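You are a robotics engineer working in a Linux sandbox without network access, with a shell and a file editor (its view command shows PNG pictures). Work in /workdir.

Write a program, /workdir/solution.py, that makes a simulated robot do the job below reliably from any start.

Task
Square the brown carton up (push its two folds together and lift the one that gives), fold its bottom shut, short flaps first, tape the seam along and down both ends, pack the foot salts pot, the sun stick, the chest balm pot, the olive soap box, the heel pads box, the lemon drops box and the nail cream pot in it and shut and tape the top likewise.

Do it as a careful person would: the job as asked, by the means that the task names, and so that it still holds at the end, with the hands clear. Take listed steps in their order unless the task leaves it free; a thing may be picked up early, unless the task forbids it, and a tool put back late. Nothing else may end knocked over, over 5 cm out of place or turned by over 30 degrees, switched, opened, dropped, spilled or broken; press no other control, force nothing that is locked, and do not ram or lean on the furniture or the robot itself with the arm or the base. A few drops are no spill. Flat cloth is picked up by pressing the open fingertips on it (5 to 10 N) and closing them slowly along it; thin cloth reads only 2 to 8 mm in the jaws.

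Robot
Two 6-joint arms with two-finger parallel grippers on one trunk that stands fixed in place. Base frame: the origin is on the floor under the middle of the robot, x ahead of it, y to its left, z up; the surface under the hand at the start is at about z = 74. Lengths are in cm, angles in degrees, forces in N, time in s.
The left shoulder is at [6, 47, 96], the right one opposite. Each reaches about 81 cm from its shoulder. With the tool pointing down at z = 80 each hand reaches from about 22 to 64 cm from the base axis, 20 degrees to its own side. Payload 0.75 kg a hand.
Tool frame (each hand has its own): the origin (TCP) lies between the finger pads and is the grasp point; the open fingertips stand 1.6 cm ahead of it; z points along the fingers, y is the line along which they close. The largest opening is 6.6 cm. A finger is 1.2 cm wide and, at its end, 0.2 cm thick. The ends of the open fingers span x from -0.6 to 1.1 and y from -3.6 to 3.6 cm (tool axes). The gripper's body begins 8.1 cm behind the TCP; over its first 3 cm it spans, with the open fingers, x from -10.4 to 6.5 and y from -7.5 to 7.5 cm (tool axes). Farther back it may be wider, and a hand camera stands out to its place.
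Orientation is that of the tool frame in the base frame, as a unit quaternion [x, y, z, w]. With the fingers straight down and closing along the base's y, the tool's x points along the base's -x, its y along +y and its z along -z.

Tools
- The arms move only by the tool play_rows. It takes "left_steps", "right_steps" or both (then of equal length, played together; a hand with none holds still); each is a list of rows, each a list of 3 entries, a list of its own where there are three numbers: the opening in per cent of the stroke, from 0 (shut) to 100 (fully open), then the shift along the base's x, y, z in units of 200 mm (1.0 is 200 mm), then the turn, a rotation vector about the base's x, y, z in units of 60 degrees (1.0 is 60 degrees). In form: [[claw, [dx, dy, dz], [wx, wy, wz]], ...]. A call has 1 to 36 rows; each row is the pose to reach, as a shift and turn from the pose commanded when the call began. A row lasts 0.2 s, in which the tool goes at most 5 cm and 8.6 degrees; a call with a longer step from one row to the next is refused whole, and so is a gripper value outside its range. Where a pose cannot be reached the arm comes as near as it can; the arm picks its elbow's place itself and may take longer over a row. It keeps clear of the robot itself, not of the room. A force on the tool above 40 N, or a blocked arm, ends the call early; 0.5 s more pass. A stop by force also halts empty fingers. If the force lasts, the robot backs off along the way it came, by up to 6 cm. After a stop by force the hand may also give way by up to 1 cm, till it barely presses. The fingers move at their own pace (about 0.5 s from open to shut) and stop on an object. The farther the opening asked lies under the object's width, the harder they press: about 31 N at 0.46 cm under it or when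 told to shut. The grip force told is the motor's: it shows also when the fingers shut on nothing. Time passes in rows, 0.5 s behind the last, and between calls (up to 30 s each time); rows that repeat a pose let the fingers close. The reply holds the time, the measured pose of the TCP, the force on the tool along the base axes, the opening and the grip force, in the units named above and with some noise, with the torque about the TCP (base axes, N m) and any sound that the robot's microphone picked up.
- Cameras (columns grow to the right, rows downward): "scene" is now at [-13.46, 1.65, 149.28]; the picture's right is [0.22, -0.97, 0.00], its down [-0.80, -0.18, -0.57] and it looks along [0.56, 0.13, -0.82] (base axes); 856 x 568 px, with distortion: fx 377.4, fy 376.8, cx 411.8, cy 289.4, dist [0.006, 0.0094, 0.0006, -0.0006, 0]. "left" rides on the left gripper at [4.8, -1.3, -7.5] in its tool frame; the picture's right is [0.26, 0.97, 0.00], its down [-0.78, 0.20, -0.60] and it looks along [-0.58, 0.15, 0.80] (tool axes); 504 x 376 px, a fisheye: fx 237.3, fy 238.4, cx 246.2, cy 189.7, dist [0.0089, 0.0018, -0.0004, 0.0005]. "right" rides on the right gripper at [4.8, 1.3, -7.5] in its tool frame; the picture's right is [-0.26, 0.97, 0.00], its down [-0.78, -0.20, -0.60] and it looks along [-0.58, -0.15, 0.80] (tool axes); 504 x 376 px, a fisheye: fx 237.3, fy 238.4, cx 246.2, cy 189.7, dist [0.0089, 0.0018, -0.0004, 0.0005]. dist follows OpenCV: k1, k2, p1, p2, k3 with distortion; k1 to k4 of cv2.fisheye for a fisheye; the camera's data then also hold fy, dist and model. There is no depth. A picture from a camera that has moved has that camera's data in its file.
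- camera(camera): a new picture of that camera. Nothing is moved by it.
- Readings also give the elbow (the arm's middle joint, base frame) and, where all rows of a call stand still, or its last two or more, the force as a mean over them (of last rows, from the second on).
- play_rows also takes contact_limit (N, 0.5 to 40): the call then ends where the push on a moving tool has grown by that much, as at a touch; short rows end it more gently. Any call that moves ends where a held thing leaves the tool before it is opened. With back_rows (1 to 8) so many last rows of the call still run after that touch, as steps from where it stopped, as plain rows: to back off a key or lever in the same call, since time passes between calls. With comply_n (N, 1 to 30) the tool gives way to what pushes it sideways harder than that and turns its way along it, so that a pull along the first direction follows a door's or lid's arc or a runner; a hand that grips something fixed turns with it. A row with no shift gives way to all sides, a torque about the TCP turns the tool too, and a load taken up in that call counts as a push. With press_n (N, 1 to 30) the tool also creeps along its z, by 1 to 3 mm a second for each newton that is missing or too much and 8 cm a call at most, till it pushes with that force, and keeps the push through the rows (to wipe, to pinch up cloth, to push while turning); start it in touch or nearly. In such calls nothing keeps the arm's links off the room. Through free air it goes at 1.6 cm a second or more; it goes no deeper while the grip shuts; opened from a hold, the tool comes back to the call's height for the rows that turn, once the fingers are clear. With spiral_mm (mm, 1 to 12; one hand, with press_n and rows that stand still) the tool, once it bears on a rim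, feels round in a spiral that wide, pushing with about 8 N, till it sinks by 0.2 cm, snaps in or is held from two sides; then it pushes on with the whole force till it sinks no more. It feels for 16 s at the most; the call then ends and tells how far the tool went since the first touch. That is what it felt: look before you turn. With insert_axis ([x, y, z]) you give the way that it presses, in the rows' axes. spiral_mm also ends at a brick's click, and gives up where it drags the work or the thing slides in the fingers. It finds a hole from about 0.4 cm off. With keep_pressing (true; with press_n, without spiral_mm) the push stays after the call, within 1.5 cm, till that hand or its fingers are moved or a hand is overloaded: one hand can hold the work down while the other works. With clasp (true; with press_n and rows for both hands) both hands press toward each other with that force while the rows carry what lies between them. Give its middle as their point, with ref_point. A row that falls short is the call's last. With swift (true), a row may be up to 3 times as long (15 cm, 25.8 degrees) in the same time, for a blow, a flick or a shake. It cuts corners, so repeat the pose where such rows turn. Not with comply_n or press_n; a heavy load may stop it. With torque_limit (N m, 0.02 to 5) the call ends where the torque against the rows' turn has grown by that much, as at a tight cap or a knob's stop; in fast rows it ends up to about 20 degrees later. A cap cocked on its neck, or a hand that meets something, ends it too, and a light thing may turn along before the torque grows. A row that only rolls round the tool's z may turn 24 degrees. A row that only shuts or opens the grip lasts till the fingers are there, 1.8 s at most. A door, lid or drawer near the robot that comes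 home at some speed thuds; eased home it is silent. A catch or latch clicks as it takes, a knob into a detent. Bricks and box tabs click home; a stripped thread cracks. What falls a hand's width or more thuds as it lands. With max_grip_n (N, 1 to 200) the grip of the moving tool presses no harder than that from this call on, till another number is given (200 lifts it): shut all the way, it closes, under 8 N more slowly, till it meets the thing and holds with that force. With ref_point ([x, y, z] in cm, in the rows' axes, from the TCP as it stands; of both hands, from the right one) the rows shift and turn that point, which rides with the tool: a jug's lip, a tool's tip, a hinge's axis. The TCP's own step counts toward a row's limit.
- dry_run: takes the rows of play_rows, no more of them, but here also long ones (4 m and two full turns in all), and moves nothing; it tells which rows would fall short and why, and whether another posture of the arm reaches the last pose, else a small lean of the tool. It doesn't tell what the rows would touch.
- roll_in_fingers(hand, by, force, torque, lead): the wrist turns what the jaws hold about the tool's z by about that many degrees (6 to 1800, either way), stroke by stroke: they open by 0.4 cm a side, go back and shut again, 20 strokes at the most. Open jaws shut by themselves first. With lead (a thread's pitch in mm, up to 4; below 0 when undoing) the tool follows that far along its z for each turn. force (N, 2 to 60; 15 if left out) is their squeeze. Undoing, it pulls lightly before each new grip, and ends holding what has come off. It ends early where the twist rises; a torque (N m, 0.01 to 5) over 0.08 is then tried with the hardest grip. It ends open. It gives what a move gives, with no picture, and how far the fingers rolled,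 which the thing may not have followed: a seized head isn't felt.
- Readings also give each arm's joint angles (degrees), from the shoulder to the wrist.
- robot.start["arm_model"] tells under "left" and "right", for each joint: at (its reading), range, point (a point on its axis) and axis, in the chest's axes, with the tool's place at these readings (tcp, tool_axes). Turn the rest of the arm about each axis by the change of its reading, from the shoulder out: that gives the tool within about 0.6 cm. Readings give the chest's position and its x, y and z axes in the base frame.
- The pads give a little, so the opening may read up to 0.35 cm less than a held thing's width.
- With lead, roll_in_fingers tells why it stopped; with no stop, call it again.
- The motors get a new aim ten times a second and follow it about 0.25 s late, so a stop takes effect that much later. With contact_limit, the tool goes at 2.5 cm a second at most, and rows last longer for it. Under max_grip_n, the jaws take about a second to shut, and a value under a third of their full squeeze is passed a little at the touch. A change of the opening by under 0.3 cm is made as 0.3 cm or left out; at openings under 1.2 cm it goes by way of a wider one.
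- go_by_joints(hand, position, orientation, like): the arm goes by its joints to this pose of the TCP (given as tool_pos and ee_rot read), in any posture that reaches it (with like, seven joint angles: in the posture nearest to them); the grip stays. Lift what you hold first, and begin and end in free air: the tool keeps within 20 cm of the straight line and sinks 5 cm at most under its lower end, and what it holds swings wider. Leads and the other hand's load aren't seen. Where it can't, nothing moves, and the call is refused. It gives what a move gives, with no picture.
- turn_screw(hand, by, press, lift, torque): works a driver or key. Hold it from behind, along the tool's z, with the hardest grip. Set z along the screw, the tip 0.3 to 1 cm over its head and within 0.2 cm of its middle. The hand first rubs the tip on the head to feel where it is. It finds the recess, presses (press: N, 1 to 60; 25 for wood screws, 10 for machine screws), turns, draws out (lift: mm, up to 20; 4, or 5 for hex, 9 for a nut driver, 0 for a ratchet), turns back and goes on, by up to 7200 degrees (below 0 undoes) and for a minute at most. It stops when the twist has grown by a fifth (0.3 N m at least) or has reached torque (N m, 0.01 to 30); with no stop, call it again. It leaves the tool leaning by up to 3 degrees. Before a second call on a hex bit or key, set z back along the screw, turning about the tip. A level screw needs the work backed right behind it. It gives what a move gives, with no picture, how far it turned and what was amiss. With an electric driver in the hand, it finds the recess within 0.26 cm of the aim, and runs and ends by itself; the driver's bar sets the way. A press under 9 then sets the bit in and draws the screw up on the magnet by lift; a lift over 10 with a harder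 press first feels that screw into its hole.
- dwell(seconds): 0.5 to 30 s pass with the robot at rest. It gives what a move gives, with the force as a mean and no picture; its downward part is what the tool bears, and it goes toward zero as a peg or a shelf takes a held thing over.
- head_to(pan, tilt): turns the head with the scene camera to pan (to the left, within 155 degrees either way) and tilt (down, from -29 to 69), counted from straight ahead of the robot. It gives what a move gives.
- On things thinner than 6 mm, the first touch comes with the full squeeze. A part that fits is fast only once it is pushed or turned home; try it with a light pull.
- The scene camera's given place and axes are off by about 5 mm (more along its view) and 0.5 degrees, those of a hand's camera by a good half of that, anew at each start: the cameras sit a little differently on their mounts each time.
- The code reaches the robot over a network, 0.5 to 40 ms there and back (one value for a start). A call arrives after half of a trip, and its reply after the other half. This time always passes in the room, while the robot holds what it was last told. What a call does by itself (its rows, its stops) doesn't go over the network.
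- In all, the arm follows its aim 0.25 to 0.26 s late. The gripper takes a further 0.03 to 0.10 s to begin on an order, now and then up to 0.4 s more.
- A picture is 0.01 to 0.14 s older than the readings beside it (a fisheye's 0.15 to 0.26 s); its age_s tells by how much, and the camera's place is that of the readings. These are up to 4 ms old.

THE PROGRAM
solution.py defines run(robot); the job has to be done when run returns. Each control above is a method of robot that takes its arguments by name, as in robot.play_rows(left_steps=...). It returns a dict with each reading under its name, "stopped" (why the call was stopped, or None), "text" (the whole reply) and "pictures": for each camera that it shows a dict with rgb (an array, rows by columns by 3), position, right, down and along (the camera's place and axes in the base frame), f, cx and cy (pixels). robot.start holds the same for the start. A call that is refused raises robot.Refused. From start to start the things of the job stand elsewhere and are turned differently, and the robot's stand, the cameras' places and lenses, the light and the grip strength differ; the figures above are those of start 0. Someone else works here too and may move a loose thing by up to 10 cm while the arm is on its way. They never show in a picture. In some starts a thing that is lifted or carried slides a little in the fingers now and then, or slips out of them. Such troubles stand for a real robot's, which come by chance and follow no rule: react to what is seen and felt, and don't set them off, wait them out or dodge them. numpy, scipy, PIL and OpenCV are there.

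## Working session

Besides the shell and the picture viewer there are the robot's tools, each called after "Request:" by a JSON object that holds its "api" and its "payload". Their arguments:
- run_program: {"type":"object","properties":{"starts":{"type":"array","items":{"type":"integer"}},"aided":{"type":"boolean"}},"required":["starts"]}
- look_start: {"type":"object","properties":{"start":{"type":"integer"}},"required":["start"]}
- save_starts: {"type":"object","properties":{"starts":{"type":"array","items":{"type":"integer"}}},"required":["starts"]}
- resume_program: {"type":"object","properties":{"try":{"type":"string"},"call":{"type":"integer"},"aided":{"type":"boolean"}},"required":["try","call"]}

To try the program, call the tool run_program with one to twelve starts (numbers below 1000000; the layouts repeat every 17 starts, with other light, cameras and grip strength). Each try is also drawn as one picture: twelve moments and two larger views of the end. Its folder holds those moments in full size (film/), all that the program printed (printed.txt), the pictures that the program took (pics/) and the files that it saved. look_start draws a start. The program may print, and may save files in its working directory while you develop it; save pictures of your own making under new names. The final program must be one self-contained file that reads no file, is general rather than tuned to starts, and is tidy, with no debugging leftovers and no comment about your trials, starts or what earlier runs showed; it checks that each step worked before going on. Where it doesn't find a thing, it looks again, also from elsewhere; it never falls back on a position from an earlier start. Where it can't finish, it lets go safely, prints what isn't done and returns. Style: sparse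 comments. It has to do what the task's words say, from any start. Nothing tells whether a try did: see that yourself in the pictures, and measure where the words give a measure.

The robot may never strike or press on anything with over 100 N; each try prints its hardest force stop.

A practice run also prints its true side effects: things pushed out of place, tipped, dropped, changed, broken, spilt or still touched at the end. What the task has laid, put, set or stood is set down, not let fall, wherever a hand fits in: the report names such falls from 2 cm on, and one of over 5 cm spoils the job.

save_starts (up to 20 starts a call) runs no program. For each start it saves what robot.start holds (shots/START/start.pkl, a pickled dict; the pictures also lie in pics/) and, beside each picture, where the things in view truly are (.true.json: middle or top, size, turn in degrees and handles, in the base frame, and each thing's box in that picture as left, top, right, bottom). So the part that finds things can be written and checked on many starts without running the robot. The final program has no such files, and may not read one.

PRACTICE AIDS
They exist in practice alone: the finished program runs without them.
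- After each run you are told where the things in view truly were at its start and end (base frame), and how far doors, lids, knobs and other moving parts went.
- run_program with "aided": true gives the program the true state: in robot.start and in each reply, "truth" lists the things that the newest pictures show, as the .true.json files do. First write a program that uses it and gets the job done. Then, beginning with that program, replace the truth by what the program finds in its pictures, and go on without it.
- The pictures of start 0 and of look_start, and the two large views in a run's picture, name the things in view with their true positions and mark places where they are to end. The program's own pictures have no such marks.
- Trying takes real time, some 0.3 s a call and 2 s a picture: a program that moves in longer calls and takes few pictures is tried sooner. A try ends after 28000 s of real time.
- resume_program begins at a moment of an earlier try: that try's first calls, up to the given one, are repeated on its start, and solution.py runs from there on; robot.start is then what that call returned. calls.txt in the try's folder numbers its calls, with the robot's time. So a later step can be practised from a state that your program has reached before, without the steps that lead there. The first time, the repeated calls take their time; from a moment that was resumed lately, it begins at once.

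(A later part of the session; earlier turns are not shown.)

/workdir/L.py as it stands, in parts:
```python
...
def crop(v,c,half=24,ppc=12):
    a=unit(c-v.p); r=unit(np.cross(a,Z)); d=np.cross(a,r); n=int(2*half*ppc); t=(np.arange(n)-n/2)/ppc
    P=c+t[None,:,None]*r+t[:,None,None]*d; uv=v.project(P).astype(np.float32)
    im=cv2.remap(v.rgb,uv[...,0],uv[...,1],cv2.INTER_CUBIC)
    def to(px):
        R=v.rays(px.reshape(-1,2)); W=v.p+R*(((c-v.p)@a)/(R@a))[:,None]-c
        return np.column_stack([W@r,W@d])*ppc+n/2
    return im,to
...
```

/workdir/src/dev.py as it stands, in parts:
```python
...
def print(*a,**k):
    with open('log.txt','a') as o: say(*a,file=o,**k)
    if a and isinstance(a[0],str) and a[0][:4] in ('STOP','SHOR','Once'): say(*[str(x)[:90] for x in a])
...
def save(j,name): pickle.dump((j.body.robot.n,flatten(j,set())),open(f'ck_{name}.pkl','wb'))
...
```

View /workdir/runs/118_start32/film.png

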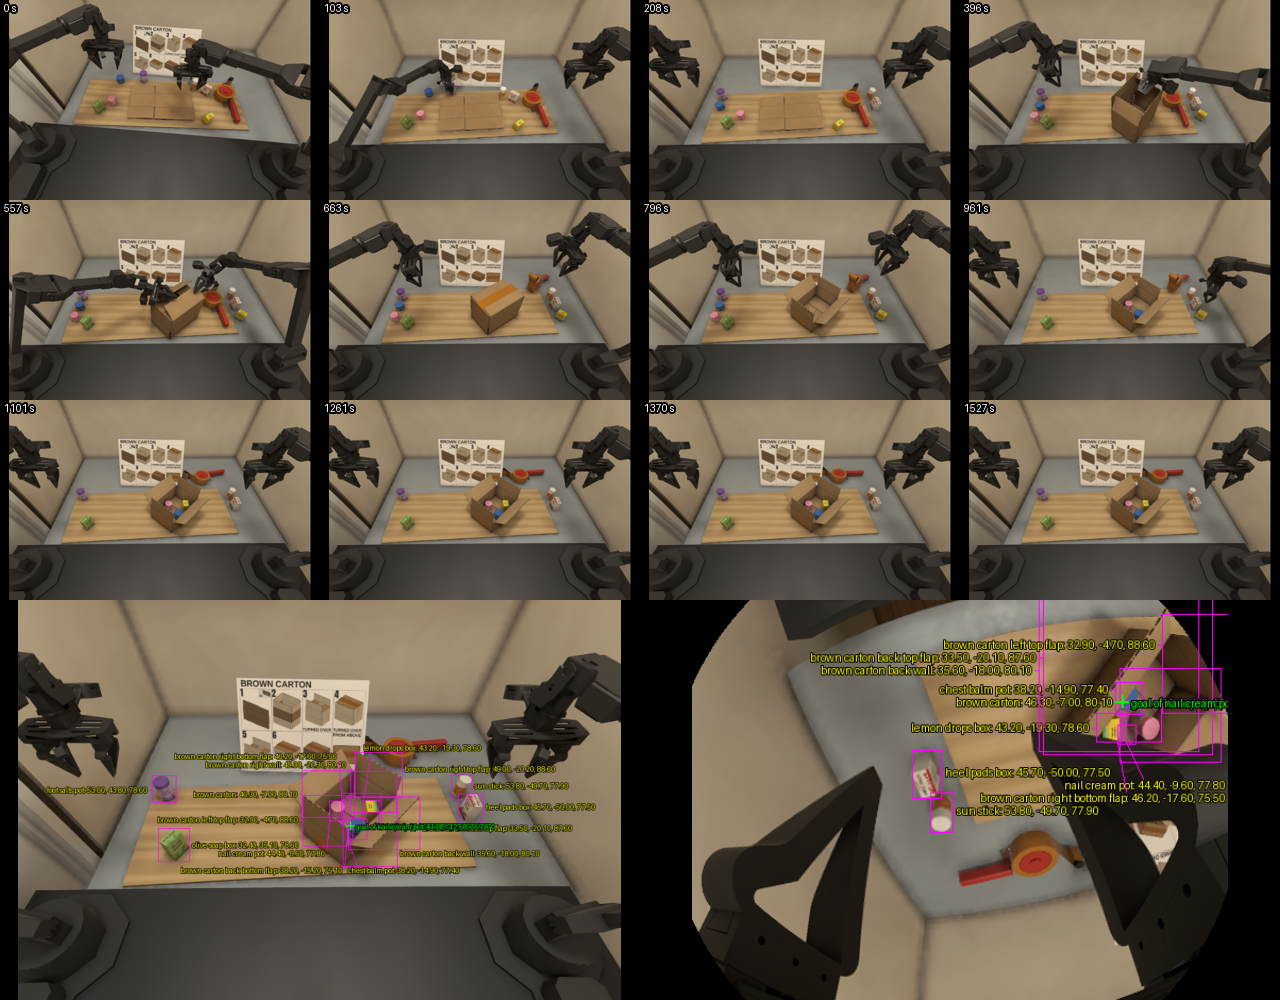

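```bash
cd /workdir && cat src/h_goods.py src/l_pack.py
```

```text
# ---------------------------------------------------------------- moving the goods

Move = namedtuple('Move', 'worth arm hold put rise swing', defaults=(0,))
GENTLE, FIRM = {'max_grip_n': 12}, {'max_grip_n': 200}

# In the order of packing: the place across and along the carton, the hand's heading, and the turn of its grip.
PLACES = {'chest balm pot': (-4, .7, 145, 0), 'nail cream pot': (4.6, -.5, -21, 0),
          'lemon drops box': (-3.6, -6.4, 223, 90), 'heel pads box': (-3.9, 7.3, 131, 0),
          'foot salts pot': (3.4, -7.2, -48, 0), 'olive soap box': (2.8, 5.7, 75, 0), 'sun stick': (.1, -3, -90, 0)}
LEANING, OVER_THE_FLAPS = ry(-30) @ DOWN, 18


def packing_holds(item):
    end, spin = np.sign(item.axes[2, 2]), PLACES[item.name][3]
    turns = [ry(90 - 90 * end) @ rz(spin + more) @ LEANING for more in range(0, 360, 15 if item.round else 180)]
    return [tip_at(end * (item.size[2] / 2 - 1.4) * Z + R[:, 2], R, min(STROKE, item.width(R) + 3)) for R in turns]


def held_at(item, hold, swing=0):
    """The tool's pose for a hold. Fingers that are swung a little aslant turn the item as they shut."""
    return hold._replace(p=item.centre + item.axes @ hold.p, R=rz(swing) @ item.axes @ hold.R)


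def pick_way(pick):
    z = pick.R[:, 2]
    return [shifted(pick, -8 * z), pick, shifted(pick, 5 * unit(2 * Z - z))]


class Porter(Bench):
    def leeway(self, arm, way, blocks, least=.2):
        """The room that the arm has along a way, in cm; its joints' room counts too."""
        for q in sorted(arm.postures(way[1], 3), key=room, reverse=True):
            if gap(padded(arm.balls(q, way[1].grip)), blocks) < least:
                break
            (before, a), (after, b) = arm.follow(q, way[:1]), arm.follow(q, way[2:])
            if min(a, b) > 3:
                return min(a / 6, b / 6, gap(padded(np.vstack([arm.balls(p, way[1].grip) for p in before + after])), blocks))
        return -1

    def picks(self, item, arm, swing):
        """The best way to take an item at each pitch and depth, with its worth."""
        blocks, found = self.body.obstacles(item.name), []
        for pitch, worth, holds in item.holds():
            options = []
            for hold in holds:
                pick = held_at(item, hold, swing)
                if pick.R[2, 2] < -.05 and abs(pick.R[2, 1]) < .6:
                    leeway = self.leeway(arm, pick_way(pick), blocks)
                    if leeway > .2:
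                        options.append((worth + min(leeway, 1.5) + min(hold.grip - item.width(hold.R), 2.5) / 2 - 2 * abs(pick.R[2, 1])
                                        - np.abs(arm.posture(pick, arm.q) - arm.q).max() / 600, pitch, hold))
            found += sorted(options, key=lambda option: -option[0])[:1]
        return sorted(found, key=lambda option: -option[0])

    def put_at(self, item, hold, R, place, loose=1.8):
        """The tool's pose that sets an item down there, with the tool turned so."""
        axes = R @ hold.R.T
        centre = vec(*place, self.floor(vec(*place, 0)) + np.abs(axes[2]) @ item.size / 2)
        return Pose(centre + axes @ hold.p, R, min(STROKE, item.width(hold.R) + loose))

    def is_stored(self, item):
        x, y, _ = item.centre
        aside = abs(y - self.board[1]) > 39 or (y - self.board[1] > 33 and abs(x - self.board[0]) > 9.5)
        return item.tilt < 1 and aside and math.hypot(x - 6, abs(y) - 47) < 52

    def free_places(self, item, arm, xs, ys):
        others = [block for name, block in self.body.things.items() if name != item.name]
        places = [rz(self.board[2])[:2, :2] @ (x, y * arm.sign) + self.board[:2] for y in ys for x in xs]
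        return [place for place in places if 25 < place[0] < 54 and gap(vec((*place, 77, 5)), others) > 0]

    def packing_hold(self, item):
        """The right hand's best hold on a standing item that lets it go into the carton, if there is one."""
        blocks, best, most = self.body.obstacles(item.name), None, .5
        for hold in packing_holds(item) if item.tilt < 1 else ():
            leeway = self.leeway(self.right, pick_way(held_at(item, hold)), blocks, most)
            if most < min(leeway, 2):
                best, most = hold, min(leeway, 2)
        return best

    def plan_move(self, item, stands, swing):
        """Stands the item at one of an arm's stands, handy for packing if it can; else puts it by to take it anew."""
        moves, blocks = [], self.body.obstacles(item.name)
        for arm in (self.left, self.right):
            if item.centre[1] * arm.sign < -14:
                continue
            spare = self.free_places(item, arm, (6, 9, 3, 12, 0, -8, -11), (26, 29, 32, 23, 36, 40, 52))
            ends = [(0, 0, stands(arm)), (180, .3, stands(arm)), (90, 5, spare), (-90, 5, spare)]
            ends += [(0, 2.5, spare), (180, 2.8, spare)] * (item.tilt > 1)
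            for (worth, pitch, hold), (quarter, cost, places) in itertools.product(self.picks(item, arm, swing), ends):
                lean, worth = wrap(pitch - quarter), worth - cost - .5 * (arm is self.right)
                for place, heading in itertools.product(places, (0, 180, 90, -90, 45, -45, 135, -135)):
                    if abs(lean) > 75 or any(move.worth >= worth for move in moves):
                        break
                    put = self.put_at(item, hold, rz(heading) @ ry(lean) @ DOWN, place)
                    if self.leeway(arm, [shifted(put, 7 * Z), put], blocks, .5) > .5:
                        handy = quarter % 180 or place[1] > 20 or self.packing_hold(item.held(put, hold))
                        moves.append(Move(worth - 1.5 * (not handy), arm, hold, put, 7, swing))
        return max(moves, key=lambda move: move.worth, default=None)

    def carrying(self, arm):
        return len(arm.holds) > 0 and arm.opening > arm.span - .7

    def take(self, item, move):
        body, arm, hold = self.body, move.arm, move.hold
        planned = held_at(item, hold, move.swing)
        body.travel(arm, pick_way(planned)[0], pick_way(planned)[1:])
        body.settle(arm)
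        if not item.track(self.look(arm)):
            raise Failed(f'the {item.name} is not where it was')
        above, pick, lifted = pick_way(held_at(item, hold, move.swing))
        if not body.move(arm, [between(above, pick, .4), pick], speed=1, options=GENTLE):
            raise Failed(f'the hand met something at the {item.name}')
        if math.dist(arm.pose.p, pick.p) < 1.5:
            body.settle(arm, within=.3)
        body.grip(arm, 0)
        if abs(arm.opening - item.width(hold.R)) > .8:
            raise Failed(f'the hand missed the {item.name}')
        del body.things[item.name]
        arm.span, arm.holds = arm.opening, carried(item.balls(), Pose(-hold.p @ hold.R, hold.R.T))
        body.move(arm, lifted._replace(grip=0), speed=2)

    def bring(self, item, move):
        """Carries the item to above its place; returns the hand's view there and the hold that it shows."""
        body, arm = self.body, move.arm
        for again in (True, True, False):
            try:
                if self.carrying(arm):
                    body.travel(arm, shifted(move.put, move.rise * Z)._replace(grip=0), [move.put])
                break
            except Failed:
                if not again:
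                    raise
        if not self.carrying(arm):
            raise Failed(f'the {item.name} slipped')
        view = self.look(arm)
        hold = item.hold_seen(view, arm.pose, move.hold)  #D holdlog(self, item, arm, move.hold, hold)
        return view, hold

    def set_down(self, item, move, hold, put):
        """Lowers the item to its place and opens the fingers; they stay just above it."""
        body, arm = self.body, move.arm
        lowered = body.move(arm, shifted(put, 1.6 * Z)._replace(grip=0), speed=1)
        if not (lowered and math.dist(arm.pose.p, arm.aim.p) < 1.5 and self.carrying(arm)):
            body.move(arm, shifted(put, move.rise * Z)._replace(grip=0), speed=2)
            raise Failed(f'the {item.name} met something on its way down')
        body.settle(arm, within=.3)
        body.move(arm, shifted(put, -.15 * Z)._replace(grip=0), speed=.5, hold=1)
        body.grip(arm, put.grip)
        arm.empty()
        vars(item).update(vars(item.held(put, hold)))
        self.note(item)
        body.move(arm, [shifted(put, 2 * Z), shifted(put, 7 * Z)], speed=2)

    @contextlib.contextmanager
    def holding(self, item, move):
        """Takes an item. After a mishap the hand puts it back if it can, and the goods are looked over."""
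        self.park(self.body.other(move.arm))
        try:
            self.take(item, move)
            yield
        except Failed:
            with contextlib.suppress(Failed):
                if self.carrying(move.arm):
                    _, pick, lifted = pick_way(held_at(item, move.hold, move.swing)._replace(grip=0))
                    self.body.travel(move.arm, lifted, [pick])
                    self.body.move(move.arm, shifted(pick, .3 * Z), speed=1)
            item.lose(move.arm.tip if len(move.arm.holds) else item.centre)
            self.let_go(move.arm)
            self.take_stock()
            raise

    def shift(self, item, stands):
        move = next(filter(None, (self.plan_move(item, stands, swing) for swing in (0, 10, -10, 18, -18))), None)
        if move is None:
            item.lose(item.centre)
            raise Failed(f'no hand can take the {item.name}')
        with self.holding(item, move):
            hold, planned = self.bring(item, move)[1], item.held(move.put, move.hold)
            R = planned.axes @ hold.R
            way = [move.arm.aim, self.put_at(item, hold, R, planned.centre[:2])]
            if self.leeway(move.arm, way, self.body.obstacles(), 0) <= 0:
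                R = move.put.R
            self.set_down(item, move, hold, self.put_at(item, hold, R, planned.centre[:2]))

    def let_go(self, arm):
        """Backs off after a mishap. What is still held is lowered till it stands."""
        body = self.body
        if self.carrying(arm):
            drop = min(gap(carried(arm.holds, arm.pose), body.furniture[:2]), 30)
            body.move(arm, shifted(arm.pose, -drop * Z), speed=.5, options={'contact_limit': 8})
        body.move(arm, arm.aim._replace(grip=STROKE, push=None))
        arm.empty()
        for back in pick_way(arm.aim)[::-2]:
            if arm.follow(arm.q, [back])[1] > 0 and body.move(arm, back, speed=2):
                break

    def persevere(self, item, done, step, tries=6):
        """Takes steps with an item till it is done; says whether it is."""
        for _ in range(tries):
            try:
                if not item.known:
                    self.find(item)
                if not done(item):
                    step(item)
                if done(item):
                    return True
            except Failed as trouble:
                print(f'Once more: {trouble}.')
        return False

    def store(self, item):
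        self.shift(item, lambda arm: self.free_places(item, arm, range(13, -17, -2), (42, 51.5)) +
                   self.free_places(item, arm, (13, 11, -11, -13), (34.5,)))

    def clear_bench(self):
        """Stands all the goods out of the carton's way."""
        for look in (True, True, False):
            if look:
                self.take_stock()
            farthest_first = sorted(self.items, key=lambda item: -item.centre[0] if item.views else 0)
            left = [item for item in farthest_first if not self.persevere(item, self.is_stored, self.store, 4)]
        if left:
            raise Failed(f'the {left[0].name} could not be cleared out of the way')


# ---------------------------------------------------------------- packing

class Packer(Turner):
    def place_in_carton(self, item, hold, planned):
        """The tool's pose that stands the item at its place; it was to be held as planned, and is held so."""
        u, v, heading, _ = PLACES[item.name]
        R = self.carton.R @ rz(heading) @ LEANING @ planned.R.T @ hold.R
        return self.put_at(item, hold, R, (self.carton.centre + self.carton.R @ (u, v, 0))[:2], 1.1)

    def hand_over(self, item):
        """Stands the item where the right hand can take it for packing."""
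        between_arms = [vec(max(26, self.board[0] - 13) + x, y) for x, y in ((0, 9), (0, 11), (2, 11), (0, 7))]
        right = self.free_places(item, self.right, (-8, -11, 6, 9, 3, 12), (26, 29, 23))
        self.shift(item, lambda arm: between_arms if arm is self.left else right)

    def put_in(self, item, planned):
        body, arm = self.body, self.right
        move = Move(0, arm, planned, self.place_in_carton(item, planned, planned), OVER_THE_FLAPS)
        with self.holding(item, move):
            view, hold = self.bring(item, move)
            views = [self.look(), view]
            for view in views:
                view.hide(item.held(arm.pose, hold).block())
            self.note_carton(self.carton.fitted(views, (1, 1, 2, 0, 2, 1, 2, 1), reach=12)[0])  #D cartonlog(self, self.carton, 0, views)
            put = self.place_in_carton(item, hold, planned)
            body.move(arm, [shifted(put, up * Z)._replace(grip=0) for up in (OVER_THE_FLAPS, 10)], speed=2)
            body.settle(arm)
            self.set_down(item, move, hold, put)
        item.track(self.look(arm))
        body.move(arm, shifted(put, 15 * Z))

    def is_packed(self, item):
        highest = (item.centre + item.corners @ item.axes.T)[:, 2].max()
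        return self.carton.encloses(item.centre) and highest < self.carton.top[2]

    def pack(self, item):
        hold = self.packing_hold(item)
        if hold is None:
            self.hand_over(item)
        else:
            self.put_in(item, hold)

    def pack_all(self):
        self.put_in_place()
        self.set_long_flaps(46, 35, 70)
        for item in sorted(self.items, key=lambda item: list(PLACES).index(item.name)):
            if not self.persevere(item, self.is_packed, self.pack):
                raise Failed(f'the {item.name} could not be packed')
        for item in self.items:
            del self.body.things[item.name]
```

```bash
cd /workdir && cat src/j_tape.py && cat src/g_bench.py
```

```text
# ---------------------------------------------------------------- the tape gun

ROLLER, HANDLE, NOSE, BALANCE = vec(13.75, -5, 77.8), vec(-4.3, -1.85, 77.8), vec(15.5, -5, BOARD), vec(3.2, -1, 77.6)
DROOP, GUN_WEIGHT = 40, 4.2
GUN_BALLS = vec(*((3.75 + 3 * cos(a), .95 + 3 * sin(a), 77.8, 2.9) for a in range(0, 360, 45)), (13.75, -5, 77.8, 2.6),
                (11, -1, 77.8, 2.8), *((x, -1.85, 77.8, 2) for x in (-14, -11, -8)))
HANGING_EDGES = joined(
    ring(3.75, .95, 80.2, 5.3, 14, STEP), ring(3.75, .95, 80.2, 3.6, 12, EITHER), ring(14, -5, 80.3, 1.4, 6, STEP),
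    edges([((-15, -2.8, 76.4), (-3, -2.8, 76.4), STEP, 6), ((-15, -1, 79.1), (-9, -1, 79.1), STEP, 3),
           ((-15.4, -1, 76.6), (-15.4, -1, 79), STEP, 1)]))

# The roller's place along the seam and its height, the gun's lean, and the push along and down.
# On the left wall, a lean under 45 degrees brings the blade to the tape.
BESIDE = (-18, 1, 8)
TO_THE_WALL = ((-14.5, -4.2, 15), (-12.5, -4.2, 15, 4), (-11.8, -4.2, 15, 9), (-11.8, -3, 15, 9))
UP_THE_WALL = ((-11.8, 0, 15, 9), (-12.5, 1, 15, 3))
ONTO_THE_TOP = ((-12.3, 3, 15), (-9.5, 3.2, 25), (-9.5, 1.8, 30, 0, 8), (-8.5, 1.8, 30, 3, 8), (-3, 1.8, 30, 3, 8))
ALONG_THE_TOP = ((7, 1.7, 36, 3, 8), (12.6, 1.5, 48, 3, 8))
ROUND_THE_EDGE = ((13.5, 2.6, 54), (15, 1.5, 66), (14.6, -1.6, 68))
DOWN_THE_WALL = ((13.5, -1.1, 68), (12.2, -.9, 68, -9), (12.2, -2.4, 68, -9, 3))
CUT, TAIL = ((12.2, 0, 68, -9), (12.2, 0, 38, -8), (14, 0, 38)), 2.2
AWAY = ((18, -2, 35), (17, 7, 25))

# Steps for over_flaps that make room for the roller.
BESIDE_THE_SEAM = (HOLDING, (-1, 2.5, 2.8), (5.5, 0, 2.8), (5.5, 0, .9), (5.5, 0, .9, 20))


def gun_hold(droop):
    """The tool's pose as seen from the roller, when the gun droops so far in the jaws."""
    return Pose(HANDLE - ROLLER, ry(-droop) @ rz(180) @ DOWN, 0)


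def raising_way(gun, roll, aside):
    """Lifts the handle while the nose rests: first the gun swivels in the jaws, then the hand tips along."""
    handle, way = rz(gun[2]) @ HANDLE + (*gun[:2], 0), []
    for t in np.linspace(0, 1, 6):
        G = rz(gun[2] - 25 * t) @ ry(DROOP * t / .6)
        way.append(Pose(vec(*handle[:2] + (0, aside * t), BOARD + G[2] @ (HANDLE - NOSE)),
                        G @ rx(roll * (1 - t)) @ gun_hold(min(DROOP * t / .6, DROOP)).R, 0))
    return way + [shifted(way[-1], vec(0, aside / 3.5, 5))]


def find_hold(view, tool, hold):
    """How the gun hangs in the jaws, if it is near this hold."""
    def changed(x):
        R = turn((0, x[3], x[4]))
        return hold._replace(p=hold.p - x[:3], R=R @ hold.R)

    def model(x):
        held = changed(x)
        points = (HANGING_EDGES.points - ROLLER - held.p) @ held.R @ tool.R.T + tool.p
        return [sketch(view, HANGING_EDGES._replace(points=points))]

    x, score = best_search(model, [(.8, 0, 0, droop, 0) for droop in (0, -8, 8)], (1, .2, .5, 4, 1.5), 12)
    return changed(x) if score.sum() > 7 else None


class Taper(Folder):
    def rolling(self, y, z, lean, along=0, down=0):
        lean = min(lean, self.steepest)
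        G, hold = rx(-lean) @ rz(180) @ ry(90), self.gun_hold
        push = (vec(0, along, -down), -hold.p @ hold.R) if along or down else None
        return self.carton.at(Pose(vec(max(0, lean - 38) / 75, y, z) + G @ hold.p, G @ hold.R, 0, push))

    def roller(self):
        """Where the roller is on the carton."""
        tool, hold = self.right.pose, self.gun_hold
        return (tool.p - tool.R @ hold.R.T @ hold.p - self.carton.top) @ self.carton.R

    def with_gun(self, way, **how):
        """Moves the hand that holds the tape gun. Should that slip out, it looks where it fell."""
        body, arm = self.body, self.right
        done = body.move(arm, way, **how)
        if not done:
            body.grip(arm, 0)
        if arm.opening < 1.5:
            self.let_go(arm)
            body.travel(arm, WATCH['right'])
            self.note_gun(find_gun([body.look(), body.look(arm)], self.gun, (0, -15, 15, -35, 35)))
            raise Failed('the tape gun slipped')
        if not done:
            raise Failed('the tape gun was stopped')

    def roll(self, steps, speed=.8):
        """Returns the sounds that it made."""
        self.body.sounds = []
        self.with_gun([self.rolling(*step) for step in steps], speed=speed, spin=5, hold=1)
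        heard = list(self.body.sounds)  #D gunlog(self, steps[-1])
        return heard

    def seam_in_reach(self):
        """Also settles how far the gun leans at the left wall, where the arm's reach ends."""
        steps = BESIDE, *TO_THE_WALL, *ONTO_THE_TOP, *ALONG_THE_TOP, *ROUND_THE_EDGE, *DOWN_THE_WALL, *AWAY
        blocks = self.body.obstacles('carton', *GUN_PARTS)
        for self.steepest in (68, 64, 60, 56):
            if self.leeway(self.right, [self.rolling(*step) for step in steps], blocks, 0) > 1:
                return True
        return False

    def gun_way(self):
        hold, blocks = gun_hold(DROOP), self.body.obstacles(*GUN_PARTS)[2:]
        hanging = carried(GUN_BALLS, Pose(-HANDLE @ hold.R, hold.R.T))
        ways = [raising_way(self.gun, -roll, aside) + [self.rolling(*BESIDE)] for aside in (7, 5, 3) for roll in range(11)]
        return self.roomiest(self.right, [pinch_way(way[0], STROKE, 9) + way for way in ways], .8, GUN_PARTS,
                             lambda way: min(gap(carried(hanging, pose), blocks) for pose in filled(way[4:])) - .4)

    def grasp_gun(self):
        body, arm = self.body, self.right
        for _ in range(4):
            self.approach(right=self.gun_way())
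            was = self.gun
            self.note_gun(find_gun([body.look(), body.look(arm)], was))  #D print('gun', was, self.gun)
            if self.gun_home is None or math.dist(was[:2], self.gun[:2]) > 3:
                self.gun_home = self.gun
            if math.dist(was[:2], self.gun[:2]) < 1:
                break
        way = self.gun_way()
        if body.move(arm, way[:2], speed=1.2, options=FIRM):
            body.move(arm, way[2])
        if not 1.7 < arm.opening < 2.9:
            body.move(arm, way[1::-1], speed=1.5)
            raise Failed('the hand missed the tape gun')
        return way

    def take_gun(self):
        arm, self.gun_hold = self.right, gun_hold(DROOP)
        for again in (True, True, False):
            try:
                way = self.grasp_gun()
                arm.load = GUN_WEIGHT / 2, np.zeros(3)
                self.with_gun(way[3:6], speed=1.2, options={'max_grip_n': 10}, hold=1)
                self.with_gun(way[5], options=FIRM, hold=2)
                self.with_gun(way[6:8], speed=1.2, spin=5)
                arm.load = GUN_WEIGHT, (BALANCE - HANDLE) @ self.gun_hold.R
                self.with_gun(way[8:], speed=2, spin=6)
                return
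            except Failed as trouble:
                if arm.load or not again:
                    raise
                print(f'Once more: {trouble}.')

    def put_gun_back(self):
        body, arm = self.body, self.right
        roller = self.roller()
        if abs(roller[0]) < 6 and roller[1] > -17:
            side = np.sign(roller[1]) * 2.5 * (roller[2] < 1)
            self.roll([(roller[1] + side, roller[2] + .5, 25), (roller[1] + side, 7, 25), (-18, 7, 10), BESIDE], 2.5)
        self.gun = self.gun_home + ((self.gun_hold.p - gun_hold(DROOP).p)[0], 0, 0)
        self.gun_hold = gun_hold(DROOP)
        way = self.gun_way()
        self.with_gun(way[:7:-1], speed=2.5, spin=6)
        body.settle(arm)
        arm.load = GUN_WEIGHT / 2, np.zeros(3)
        body.move(arm, way[7:1:-1], speed=1.2, spin=5)
        arm.empty()
        body.move(arm, way[1])
        body.move(arm, way[0], speed=2)
        self.note_gun(self.gun_home)

    def lay_strip(self):
        """One strip up the right wall, along the seam and down the left wall; says whether it ran unbroken."""
        body, arm = self.body, self.right
        if not (pushing(self.left.aim) or self.press_shut()):
            raise Failed('the flaps are not held down')
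        body.settle(arm)
        hold = find_hold(body.look(), arm.pose, self.gun_hold)
        if hold is None:
            raise Failed('the tape gun is not to be seen in the hand')
        self.gun_hold = hold  #D print('hold', hold.p - gun_hold(DROOP).p, turn_of(hold.R @ gun_hold(DROOP).R.T))
        if not self.seam_in_reach():
            raise Failed('the seam is out of reach')
        #D print('steepest', self.steepest)
        self.roll(TO_THE_WALL[:1], 2)
        body.settle(arm)
        self.roll(TO_THE_WALL[1:])
        heard = [self.roll(UP_THE_WALL), self.roll(ONTO_THE_TOP)]
        if 'rip' not in heard[1] or not self.hold_down(*BESIDE_THE_SEAM):
            return False
        heard.append(self.roll(ALONG_THE_TOP))
        self.roll(ROUND_THE_EDGE)
        trailing = np.clip(self.roller()[2] - ROUND_THE_EDGE[-1][1], -1, 1.5)
        heard.append(self.roll([(y, z - trailing, *rest) for y, z, *rest in DOWN_THE_WALL])[:1])
        for down in (5, 7):
            if self.roller()[2] > -TAIL:
                self.roll([(12.2, -2.6 - trailing, 68, -9, down)])
        depth = min(self.roller()[2], -TAIL)
        for more in (0, 8):
            if 'snap' in self.roll([(y, depth, lean - more * (lean < 45), *push) for y, _, lean, *push in CUT]):
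                break
        self.roll(AWAY, 2)
        return all('rip' in sounds and 'snap' not in sounds for sounds in heard)

    def tape_seen(self):
        """At which places of the strip there is tape to be seen."""
        views, carton = [self.look()], self.carton
        for arm in (self.left, self.right):
            outward = arm.sign * carton.R[:, 1]
            views.append(self.peek(arm, carton.top + LONG * outward, distance=12, side=unit(outward + Z)))
        return np.any([carton.taped(view) for view in views], 0)

    def seal(self):
        """Folds the upper end shut and tapes it."""
        for tries_left in range(5, -1, -1):
            if self.carton.shut:
                taped = self.tape_seen()  #D print(self.strips, taped * 1)
                if taped.all() and (any(self.strips) or len(self.strips) > 1):
                    break
                if not taped[2:-2].any():
                    self.reopened()
            if not tries_left:
                raise Failed('the seam does not get taped')
            if self.carton.shut:
                self.put_in_place()
                self.approach(left=[self.carton.at(over_flaps(*step)) for step in ((0, 3, 8), HOLDING)])
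                self.press_shut()
            else:
                self.make_ready_to_fold()
                if not self.fold_flaps():
                    self.reopened()
                    continue
            views = self.see_carton(self.right)
            if self.carton.gapes(views) or not self.seam_in_reach():
                self.reopened()
                continue
            self.take_gun()  #D gunlog(self, 'ready')
            self.strips.append(self.lay_strip())
            self.put_gun_back()
            self.lift_off()
            self.see_carton()
        if math.dist(self.gun[:2], self.gun_home[:2]) > 3 or abs(self.gun[2] - self.gun_home[2]) > 15:
            self.take_gun()
            self.put_gun_back()


# ---------------------------------------------------------------- the bench and what stands on it

class Bench:
    """Knows where things are, and looks for them."""

    def __init__(self, robot):
        self.body = Body(robot)
        self.left, self.right = self.body.left, self.body.right
        self.items = goods()
        self.board = self.flat = self.gun = self.gun_home = self.carton = None
        self.gun_hold, self.steepest, self.strips = gun_hold(DROOP), 68, []

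    def park(self, *arms):
        def to_its_side(arm):
            self.body.travel(arm, Pose(vec(31, 41 * arm.sign, 108), DOWN, STROKE))

        for arm in arms:
            try:
                to_its_side(arm)
            except Failed:
                to_its_side(self.body.other(arm))
                to_its_side(arm)

    def get_ready(self):
        body = self.body
        body.things = {'bench': between_corners((0, -70, 0), (110, 70, 86)), 'sheet': between_corners((64, -70, 0), (110, 70, 104))}
        body.take(body.robot.head_to(pan=0, tilt=50))
        self.park(self.left, self.right)
        scene = body.look()
        board, flat = find_bench(scene)
        body.furniture = furniture(find_booth(scene))
        shots = []
        for arm in (self.left, self.right):
            for q in SURVEY:
                body.travel(arm, arm.pose_at(vec(*q)))
                shots.append((arm, body.look(arm), arm.joints))
            self.park(arm)
        self.board, self.flat = fit_errors(body, scene, shots, board, flat)
        for arm, view, joints in shots:
            view.p, view.R = arm.eye(view, joints)
        for side in SIDE:
            body.wood[side] = wood_tone([view for arm, view, _ in shots if arm.side == side], self.board)
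        scene.p, scene.R = scene.nudged(body.head)
        body.wood['scene'] = wood_tone([scene], self.board)
        board = Block(vec(*self.board[:2], TABLE), rz(self.board[2]), vec(17, 47, BOARD - TABLE))
        body.furniture = [board, *furniture(find_booth(scene))]
        body.things = {'sheet': find_sheet(scene)}
        self.note_flat(self.flat)
        self.note_gun(find_gun([scene], self.board + (2, -39, 0)))

    def note_flat(self, flat):
        self.flat = flat
        self.body.things['carton'] = Block(vec(*flat[:2], BOARD), rz(flat[2]), vec(12.8, 18.6, 1.4))

    def note_gun(self, gun):
        if gun is None:
            raise Failed('the tape gun is not to be seen')
        self.gun = gun
        self.body.things.update(gun_blocks(gun))

    def floor(self, points):
        """The height of what bears a thing under each point."""
        sheet = self.body.things['sheet']
        on_board = (np.abs((points[..., :2] - self.board[:2]) @ rz(self.board[2])[:2, :2]) < (17, 47)).all(-1)
        depth, across, _ = np.moveaxis((points - sheet.centre) @ sheet.axes, -1, 0)
        slope = np.where(np.abs(across) < sheet.half[1], points[..., 2] - (depth + sheet.half[0]) / sheet.axes[2, 0], 0)
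        inside = self.carton.encloses(points) if self.carton else False
        return np.maximum(np.where(inside, CARTON_FLOOR, np.where(on_board, BOARD, TABLE)), slope)

    def look(self, arm=None):
        view = self.body.look(arm)
        view.hide(*(block for name, block in self.body.things.items() if name in GUN_PARTS))
        return view

    def peek(self, arm, point, views=(), distance=15, side=(0, 0, 0)):
        """A hand's view of a point, from that side, or from another than these views."""
        blocks, options = self.body.obstacles(), []
        for heading, tilt, far in itertools.product(range(-150, 151, 30), (10, 30, 50, 70), (0, 8)):
            R = rz(heading) @ ry(-tilt) @ DOWN
            pose = Pose(point - (distance + far) * R[:, 2], R, STROKE)
            sight = unit(point - pose.p - R @ (4.8, 0, -7.5))
            alike = sum(max(0, unit(point - view.p) @ sight - .6) for view in views) + sight @ side
            options += [(400 * alike + 5 * far + tilt / 3 + np.abs(q - arm.q).max() / 3, q) for q in arm.postures(pose, 8)]
        for _, q in sorted(options, key=lambda option: option[0]):
            if gap(arm.balls(q), blocks) > 3:
                self.body.travel(arm, arm.pose_at(q)._replace(grip=STROKE))
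                return self.look(arm)
        raise Failed(f'the {arm.side} hand gets no view of {point.round()}')

    def arm_for(self, point):
        return self.left if point[1] > 0 else self.right

    def note(self, item):
        self.body.things[item.name] = item.block()

    def places_of(self, item, view):
        """Where a view may show an item, the likeliest first."""
        found = [(item.fit([view], self.floor, place), item.centre, item.axes) for place in item.likely_places(view, self.floor)]
        taken, places = [other.centre for other in self.items if other.known and other is not item], []
        for score, centre, axes in sorted(found, key=lambda entry: -entry[0]):
            if score > .5 and centre[2] < 88 and all(math.dist(centre, place) > 3 for place in taken):
                taken.append(centre)
                places.append((centre, axes))
        return places

    def take_stock(self):
        """Notes where the head's camera shows the goods that are not yet known, or no longer where they were."""
        self.park(self.left, self.right)
        scene = self.look()
        for item in self.items:
            if item.known and not (self.carton and self.carton.encloses(item.centre)) and not item.shows_in(scene):
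                item.lose(item.centre)
        for item in sorted(self.items, key=lambda item: item.mark not in GAUDY):
            for item.centre, item.axes in () if item.known else self.places_of(item, scene)[:1]:
                item.views = [scene]
                self.note(item)

    def outlooks(self, lost_at):
        """Views of where a thing was lost, then of the whole bench: the head's, then the hands'."""
        if lost_at is not None:
            self.park(self.body.other(self.arm_for(lost_at)))
            with contextlib.suppress(Failed):
                yield self.peek(self.arm_for(lost_at), lost_at, distance=20)
        self.park(self.left, self.right)
        yield self.look()
        for arm in (self.left, self.right):
            for x, y in ((58, 14), (55, 34), (36, 36), (30, 10)):
                with contextlib.suppress(Failed):
                    yield self.peek(arm, vec(x, self.board[1] + y * arm.sign, 77), distance=22)
            self.park(arm)

    def inspect(self, item, view):
        """Takes a close look where a view has shown an item; says whether it is there."""
        place, views = item.centre, [view]
        arm = self.arm_for(place)
        self.note(item)
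        self.park(self.body.other(arm))
        for _ in range(2):
            views.append(self.peek(arm, place, views))
            score = item.fit(views, self.floor, place)
            if item.tilt < 1 and score > 1:
                break
        self.note(item)
        item.known = score > .7 and any(item.shows_in(view) for view in views[1:])
        item.views = views if item.known else []
        return item.known

    def find(self, item):
        likeliest = self.body.things.get(item.name)
        if item.views and self.inspect(item, item.views[0]):
            return
        for view in self.outlooks(item.lost_at):
            for item.centre, item.axes in self.places_of(item, view):
                if self.inspect(item, view):
                    return
        self.body.things.pop(item.name, None)
        if likeliest:
            self.body.things[item.name] = likeliest
        raise Failed(f'the {item.name} is not to be found')
```

```bash
cd /workdir && ls runs/118_start32/pics | grep png | tr '\n' ' ' | sed 's/.png//g; s/_scene/s/g; s/_left/l/g; s/_right/r/g'; echo; ls runs/118_start32/film; cat runs/118_start32/printed.txt | head -5
```

```text
000l 000r 000s 009s 012l 016l 019l 023l 026l 030l 034l 040r 044r 047r 051r 054r 058r 062r 071s 075l 078l 086l 097l 1006r 1013s 1016r 1017r 1020r 1023r 1026r 102l 1031r 1040s 1043r 1044r 1047r 1052r 1057r 112l 124r 130r 137r 147r 153r 161r 172l 177l 185l 194l 200r 204r 211r 220s 221s 227s 242s 243l 244r 257s 258l 259r 277s 278l 279r 296s 297l 298r 310s 311l 312r 329s 330l 337s 338l 346s 347r 351s 352l 353r 370s 371l 378s 379l 387s 388r 392s 393r 401s 421s 422r 436s 437l 438r 439s 442l 445r 449s 450r 463s 464l 465r 466s 469l 472r 493s 494l 495r 508s 509l 510r 524s 525l 526r 532l 539l 551r 559r 560s 566r 573l 580l 594r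 601r 602s 611r 615r 618r 623r 626r 633r 640r 646r 657r 664r 672r 679r 680s 689r 694r 699s 702r 703r 706r 709r 712r 716r 725s 728r 729r 732r 735r 738r 741r 742r 745r 750r 751r 766s 767l 768r 773r 776r 779r 786r 796s 799r 800r 803r 806r 809r 813r 824s 827r 828r 831r 834r 837r 841r 848s 851r 852r 865s 866l 867r 872r 875r 878r 883r 890s 893r 894r 897r 900r 903r 906r 911r 914r 919r 922r 929r 935s 938r 939r 942r 945r 946r 949r 954r 969s 970l 971r 976r 979r 980r 983r 988r 991r 996r 999r 
00_0s.png
01_103s.png
02_208s.png
03_396s.png
04_557s.png
05_663s.png
06_796s.png
07_961s.png
08_1101s.png
09_1261s.png
10_1370s.png
11_1527s.png
Once more: the tape gun slipped.
Once more: the right arm has no room at the gun handle.
Once more: the right arm has no room at the gun handle.
Once more: the right arm has no room at the gun handle.
Once more: no hand can take the lemon drops box.
```

```bash
cd /workdir && sed -n 378,470p runs/118_start32/calls.txt | awk '{printf "%s:%s:%s ", $1,$2,substr($4,1,4)}'; python - <<'EOF'
from PIL import Image, ImageDraw
import glob
d='runs/118_start32/pics/'
ims=[]
for n in ['387_scene','388_right','392_scene','393_right','401_scene','421_scene','436_scene','439_scene','449_scene','463_scene','493_scene','524_scene']:
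    im=Image.open(d+n+'.png').convert('RGB')
    if 'scene' in n: im=im.crop((380,130,780,429))
    im=im.resize((440,328),Image.LANCZOS); ImageDraw.Draw(im).text((4,4),n,fill='yellow'); ims.append(im)
M=Image.new('RGB',(440*4,328*3))
for i,im in enumerate(ims): M.paste(im,(440*(i%4),328*(i//4)))
M.save('v/a.png')
EOF
```

```text
378:637.1:play 379:639.0:play 380:639.8:go_b 381:640.5:play 382:640.9:came 383:641.3:came 384:643.1:play 385:644.4:play 386:648.1:play 387:648.9:go_b 388:649.7:play 389:650.4:play 390:651.6:play 391:654.7:play 392:655.5:play 393:658.5:play 394:659.2:play 395:662.4:play 396:663.1:play 397:663.4:came 398:663.8:came 399:664.2:came 400:665.0:came 401:666.9:play 402:667.7:play 403:668.0:came 404:669.6:play 405:670.4:play 406:670.7:came 407:673.6:play 408:674.3:play 409:675.1:play 410:675.4:came 411:675.8:came 412:676.9:play 413:678.1:play 414:680.8:play 415:681.6:play 416:682.3:play 417:683.5:play 418:689.0:play 419:689.8:play 420:692.7:play 421:693.5:play 422:696.6:play 423:697.4:play 424:697.7:came 425:698.1:came 426:698.5:came 427:699.4:came 428:701.2:play 429:701.9:play 430:702.3:came 431:703.8:play 432:704.6:play 433:704.9:came 434:709.2:play 435:710.4:go_b 436:714.1:play 437:714.9:play 438:716.9:play 439:717.6:play 440:718.3:play 441:719.7:play 442:723.0:play 443:730.8:play 444:734.1:play 445:736.2:play 446:739.0:play 447:741.5:play 448:742.6:go_b 449:745.2:play 450:746.0:play 451:750.6:play 452:751.3:play 453:751.7:came 454:752.0:came 455:752.4:came 456:755.6:play 457:756.3:play 458:757.1:play 459:757.8:play 460:759.6:play 461:760.7:play 462:763.9:play 463:765.2:play 464:767.2:play 465:768.8:play 466:770.7:play 467:771.5:play 468:771.8:came 469:772.2:came 470:772.5:came 
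```

View /workdir/v/a.png

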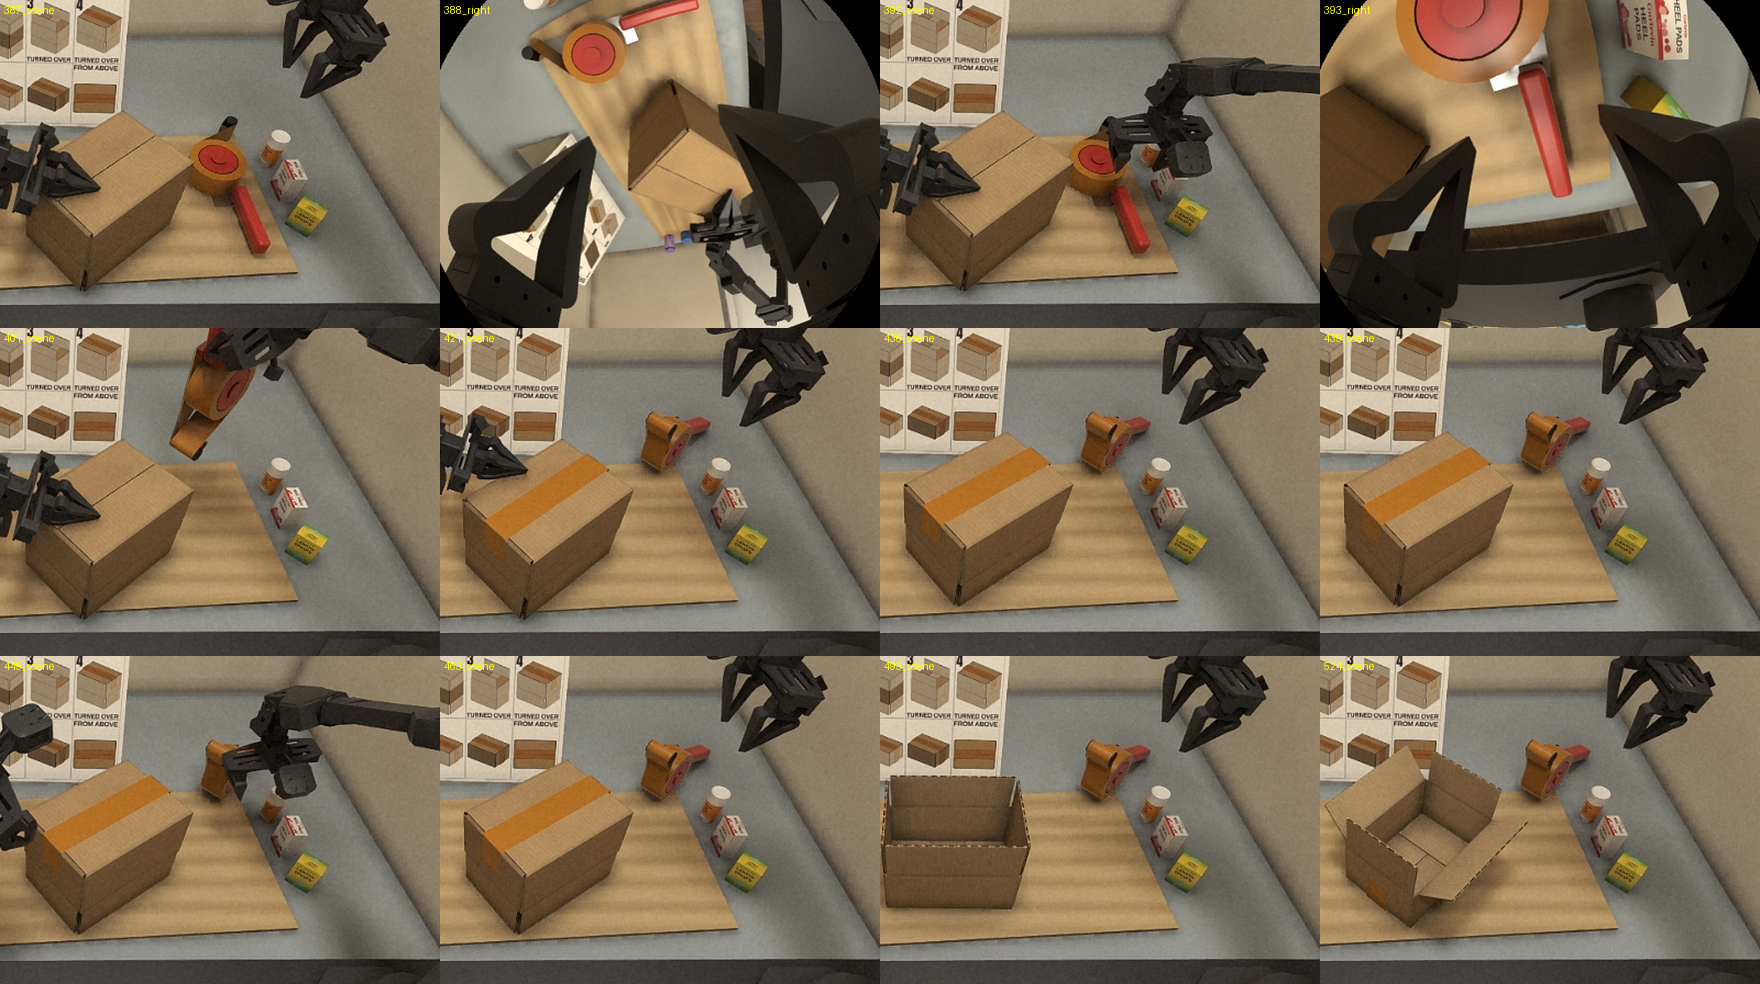

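```bash
cd /workdir && sed -n 352,384p runs/118_start32/calls.txt | awk '{printf "%s:%s:%s ", $1,$2,substr($4,1,4)}'; echo; cat src/c_arm.py | sed -n 1,400p | grep -n "def move" -A75; cat mk2.py; grep -l "tape gun slipped" runs/*/printed.txt
```

```text
352:574.1:play 353:574.9:play 354:575.2:came 355:575.6:came 356:578.1:play 357:579.1:play 358:582.2:play 359:583.4:play 360:585.1:play 361:590.3:play 362:591.0:play 363:591.4:came 364:593.3:play 365:595.5:play 366:597.4:play 367:603.0:play 368:607.5:play 369:613.7:play 370:617.9:play 371:620.0:play 372:624.5:play 373:626.8:play 374:631.8:play 375:633.8:play 376:634.8:play 377:635.9:play 378:637.1:play 379:639.0:play 380:639.8:go_b 381:640.5:play 382:640.9:came 383:641.3:came 384:643.1:play 
208:    def move(self, arm, way, **how):
209-        return self.go(**{arm.side: way}, **how)
210-
211-    def grip(self, arm, opening, options=None):
212-        """Moves the fingers only, and waits till they are there."""
213-        arm.grip, arm.aim = opening, arm.aim._replace(grip=opening)
214-        self.play([{arm.side: arm.sent._replace(grip=opening)}] * 2, options or {})
215-
216-    def play(self, rows, options):
217-        steps = {}
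218-        for side in rows[0]:
219-            sent = self.arms[side].sent
220-            steps[side + '_steps'] = [[float(np.clip(100 * r[side].grip / STROKE, 0, 100)),
221-                                       ((r[side].p - sent.p) / 20).tolist(),
222-                                       (turn_of(r[side].R @ sent.R.T) / 60).tolist()] for r in rows]
223-        try:
224-            reply = self.robot.play_rows(**steps, **options)
225-        except self.robot.Refused as refusal:
226-            for side in rows[0]:
227-                self.arms[side].restart()
228-            raise Failed(f'a move was refused ({refusal})') from refusal
229-        if not self.take(reply):
230-            return False
231-        short = [int(row) for key in reply if 'out of reach' in key for row in re.findall(r'\d+', str(reply[key]))[:1]]
232-        for side, row in rows[min(short, default=len(rows)) - 1].items():
233-            if short:
234-                self.arms[side].restart()
235-            self.arms[side].sent = row
236-        return not short
237-
238-    def settle(self, *arms, within=.2):
239-        for _ in range(2):
240-            off = [arm for arm in arms if arm.learn() > within]
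241-            if not off:
242-                break
243-            self.go(**{arm.side: arm.aim for arm in off})
244-
245-    def hop(self, arm, q):
246-        """A short move by the joints: it crosses the straight wrist, and makes the commanded pose known again."""
247-        p, R = forward(arm.side, q)[:2]
248-        try:
249-            done = self.take(self.robot.go_by_joints(hand=arm.side, position=p.tolist(), like=np.insert(q, 2, 0).tolist(),
250-                                                     orientation=Rotation.from_matrix(R).as_quat().tolist()))
251-        except self.robot.Refused:
252-            return False
253-        if done:
254-            arm.sent, arm.q, arm.aim, arm.bias, arm.adrift = Pose(p, R), q, arm.pose_at(q), np.zeros(6), False
255-        return done
256-
257-    def fit_postures(self, arm, pose, ahead):
258-        """The postures at a pose that suit the poses ahead, the best first."""
259-        walls, options = self.furniture[-4:], []
260-        for q in arm.postures(pose):
261-            postures, least = arm.follow(q, ahead)
262-            if least > 0 and min(gap(arm.balls(posture), walls) for posture in postures[::2]) > .5:
263-                options.append((np.abs(q - arm.q).max() / 40 + 2 * (q[4] * arm.q[4] < 0) - min(least, 15), q))
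264-        return [q for _, q in sorted(options, key=lambda option: option[0])]
265-
266-    def stops_to(self, arm, goal, grip, wary):
267-        blocks, other = self.obstacles(), self.other(arm).balls(self.other(arm).q)
268-
269-        def clearance(q):
270-            balls = arm.balls(q, grip)
271-            return min(gap(balls, blocks), gap_between(balls, other) - 1)
272-
273-        ends = [(q, clearance(q) - .3) for q in (arm.q, goal)]
274-
275-        def free(q):
276-            most, pace = (10, 3) if wary and abs(q[4]) < STRAIGHT_WRIST else (3, 15 if wary else 40)
277-            need = min(most, *(least + np.abs(q - end).max() / pace for end, least in ends))
278-            return room(q) > min(2, room(arm.q), room(goal)) - .1 and clearance(q) > need
279-
280-        def rising(q):
281-            raised = [arm.posture(shifted(arm.pose_at(q), up * Z), q) for up in (8, 16)]
282-            return [via for via in raised if via is not None] + [vec(q0, -20, 80, *q[3:]) for q0 in (q[0], 15)]
283-
import sys,glob,pickle,base64,zlib
# mk2.py [run start checkpoint]: solution.py = src/[a-y]_*.py + dev.py + e2.py
src=''.join(open(f).read() for f in sorted(glob.glob('src/[a-y]_*.py')))
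import os,re
src=re.sub(r'(?m)^( *)#D ',r'\1',src).replace('  #D ','; ')
st='STATE=None\nCALL0=0\nFROM=None\n'
if len(sys.argv)>3:
    run=glob.glob(f'runs/{sys.argv[1].zfill(3)}_start{sys.argv[2]}')[0]; raw=open(f'{run}/ck_{sys.argv[3]}.pkl','rb').read(); n=pickle.loads(raw)[0]
    st=f'STATE={base64.b64encode(zlib.compress(raw))!r}\nCALL0={n}\nFROM={sys.argv[3]!r}\n'; print('resume',run[5:],n)
open('solution.py','w').write(src+open('src/dev.py').read()+st+f"UNTIL={os.environ.get('UNTIL',99)}\n"+open('e2.py').read())
runs/114_start25/printed.txt
runs/116_start25/printed.txt
runs/118_start32/printed.txt
```

```bash
cd /workdir && cat > peek_sol.py <<'EOF'
def run(robot):
    print(robot.start['text'][:1500])
    for c in ('scene','right'):
        r=robot.camera(camera=c)
    print([ (t.get('name'),t.get('middle'),t.get('turn')) for t in r.get('truth',[]) if 'gun' in str(t)])
EOF
cp peek_sol.py solution.py
```

```text
(no output)
```

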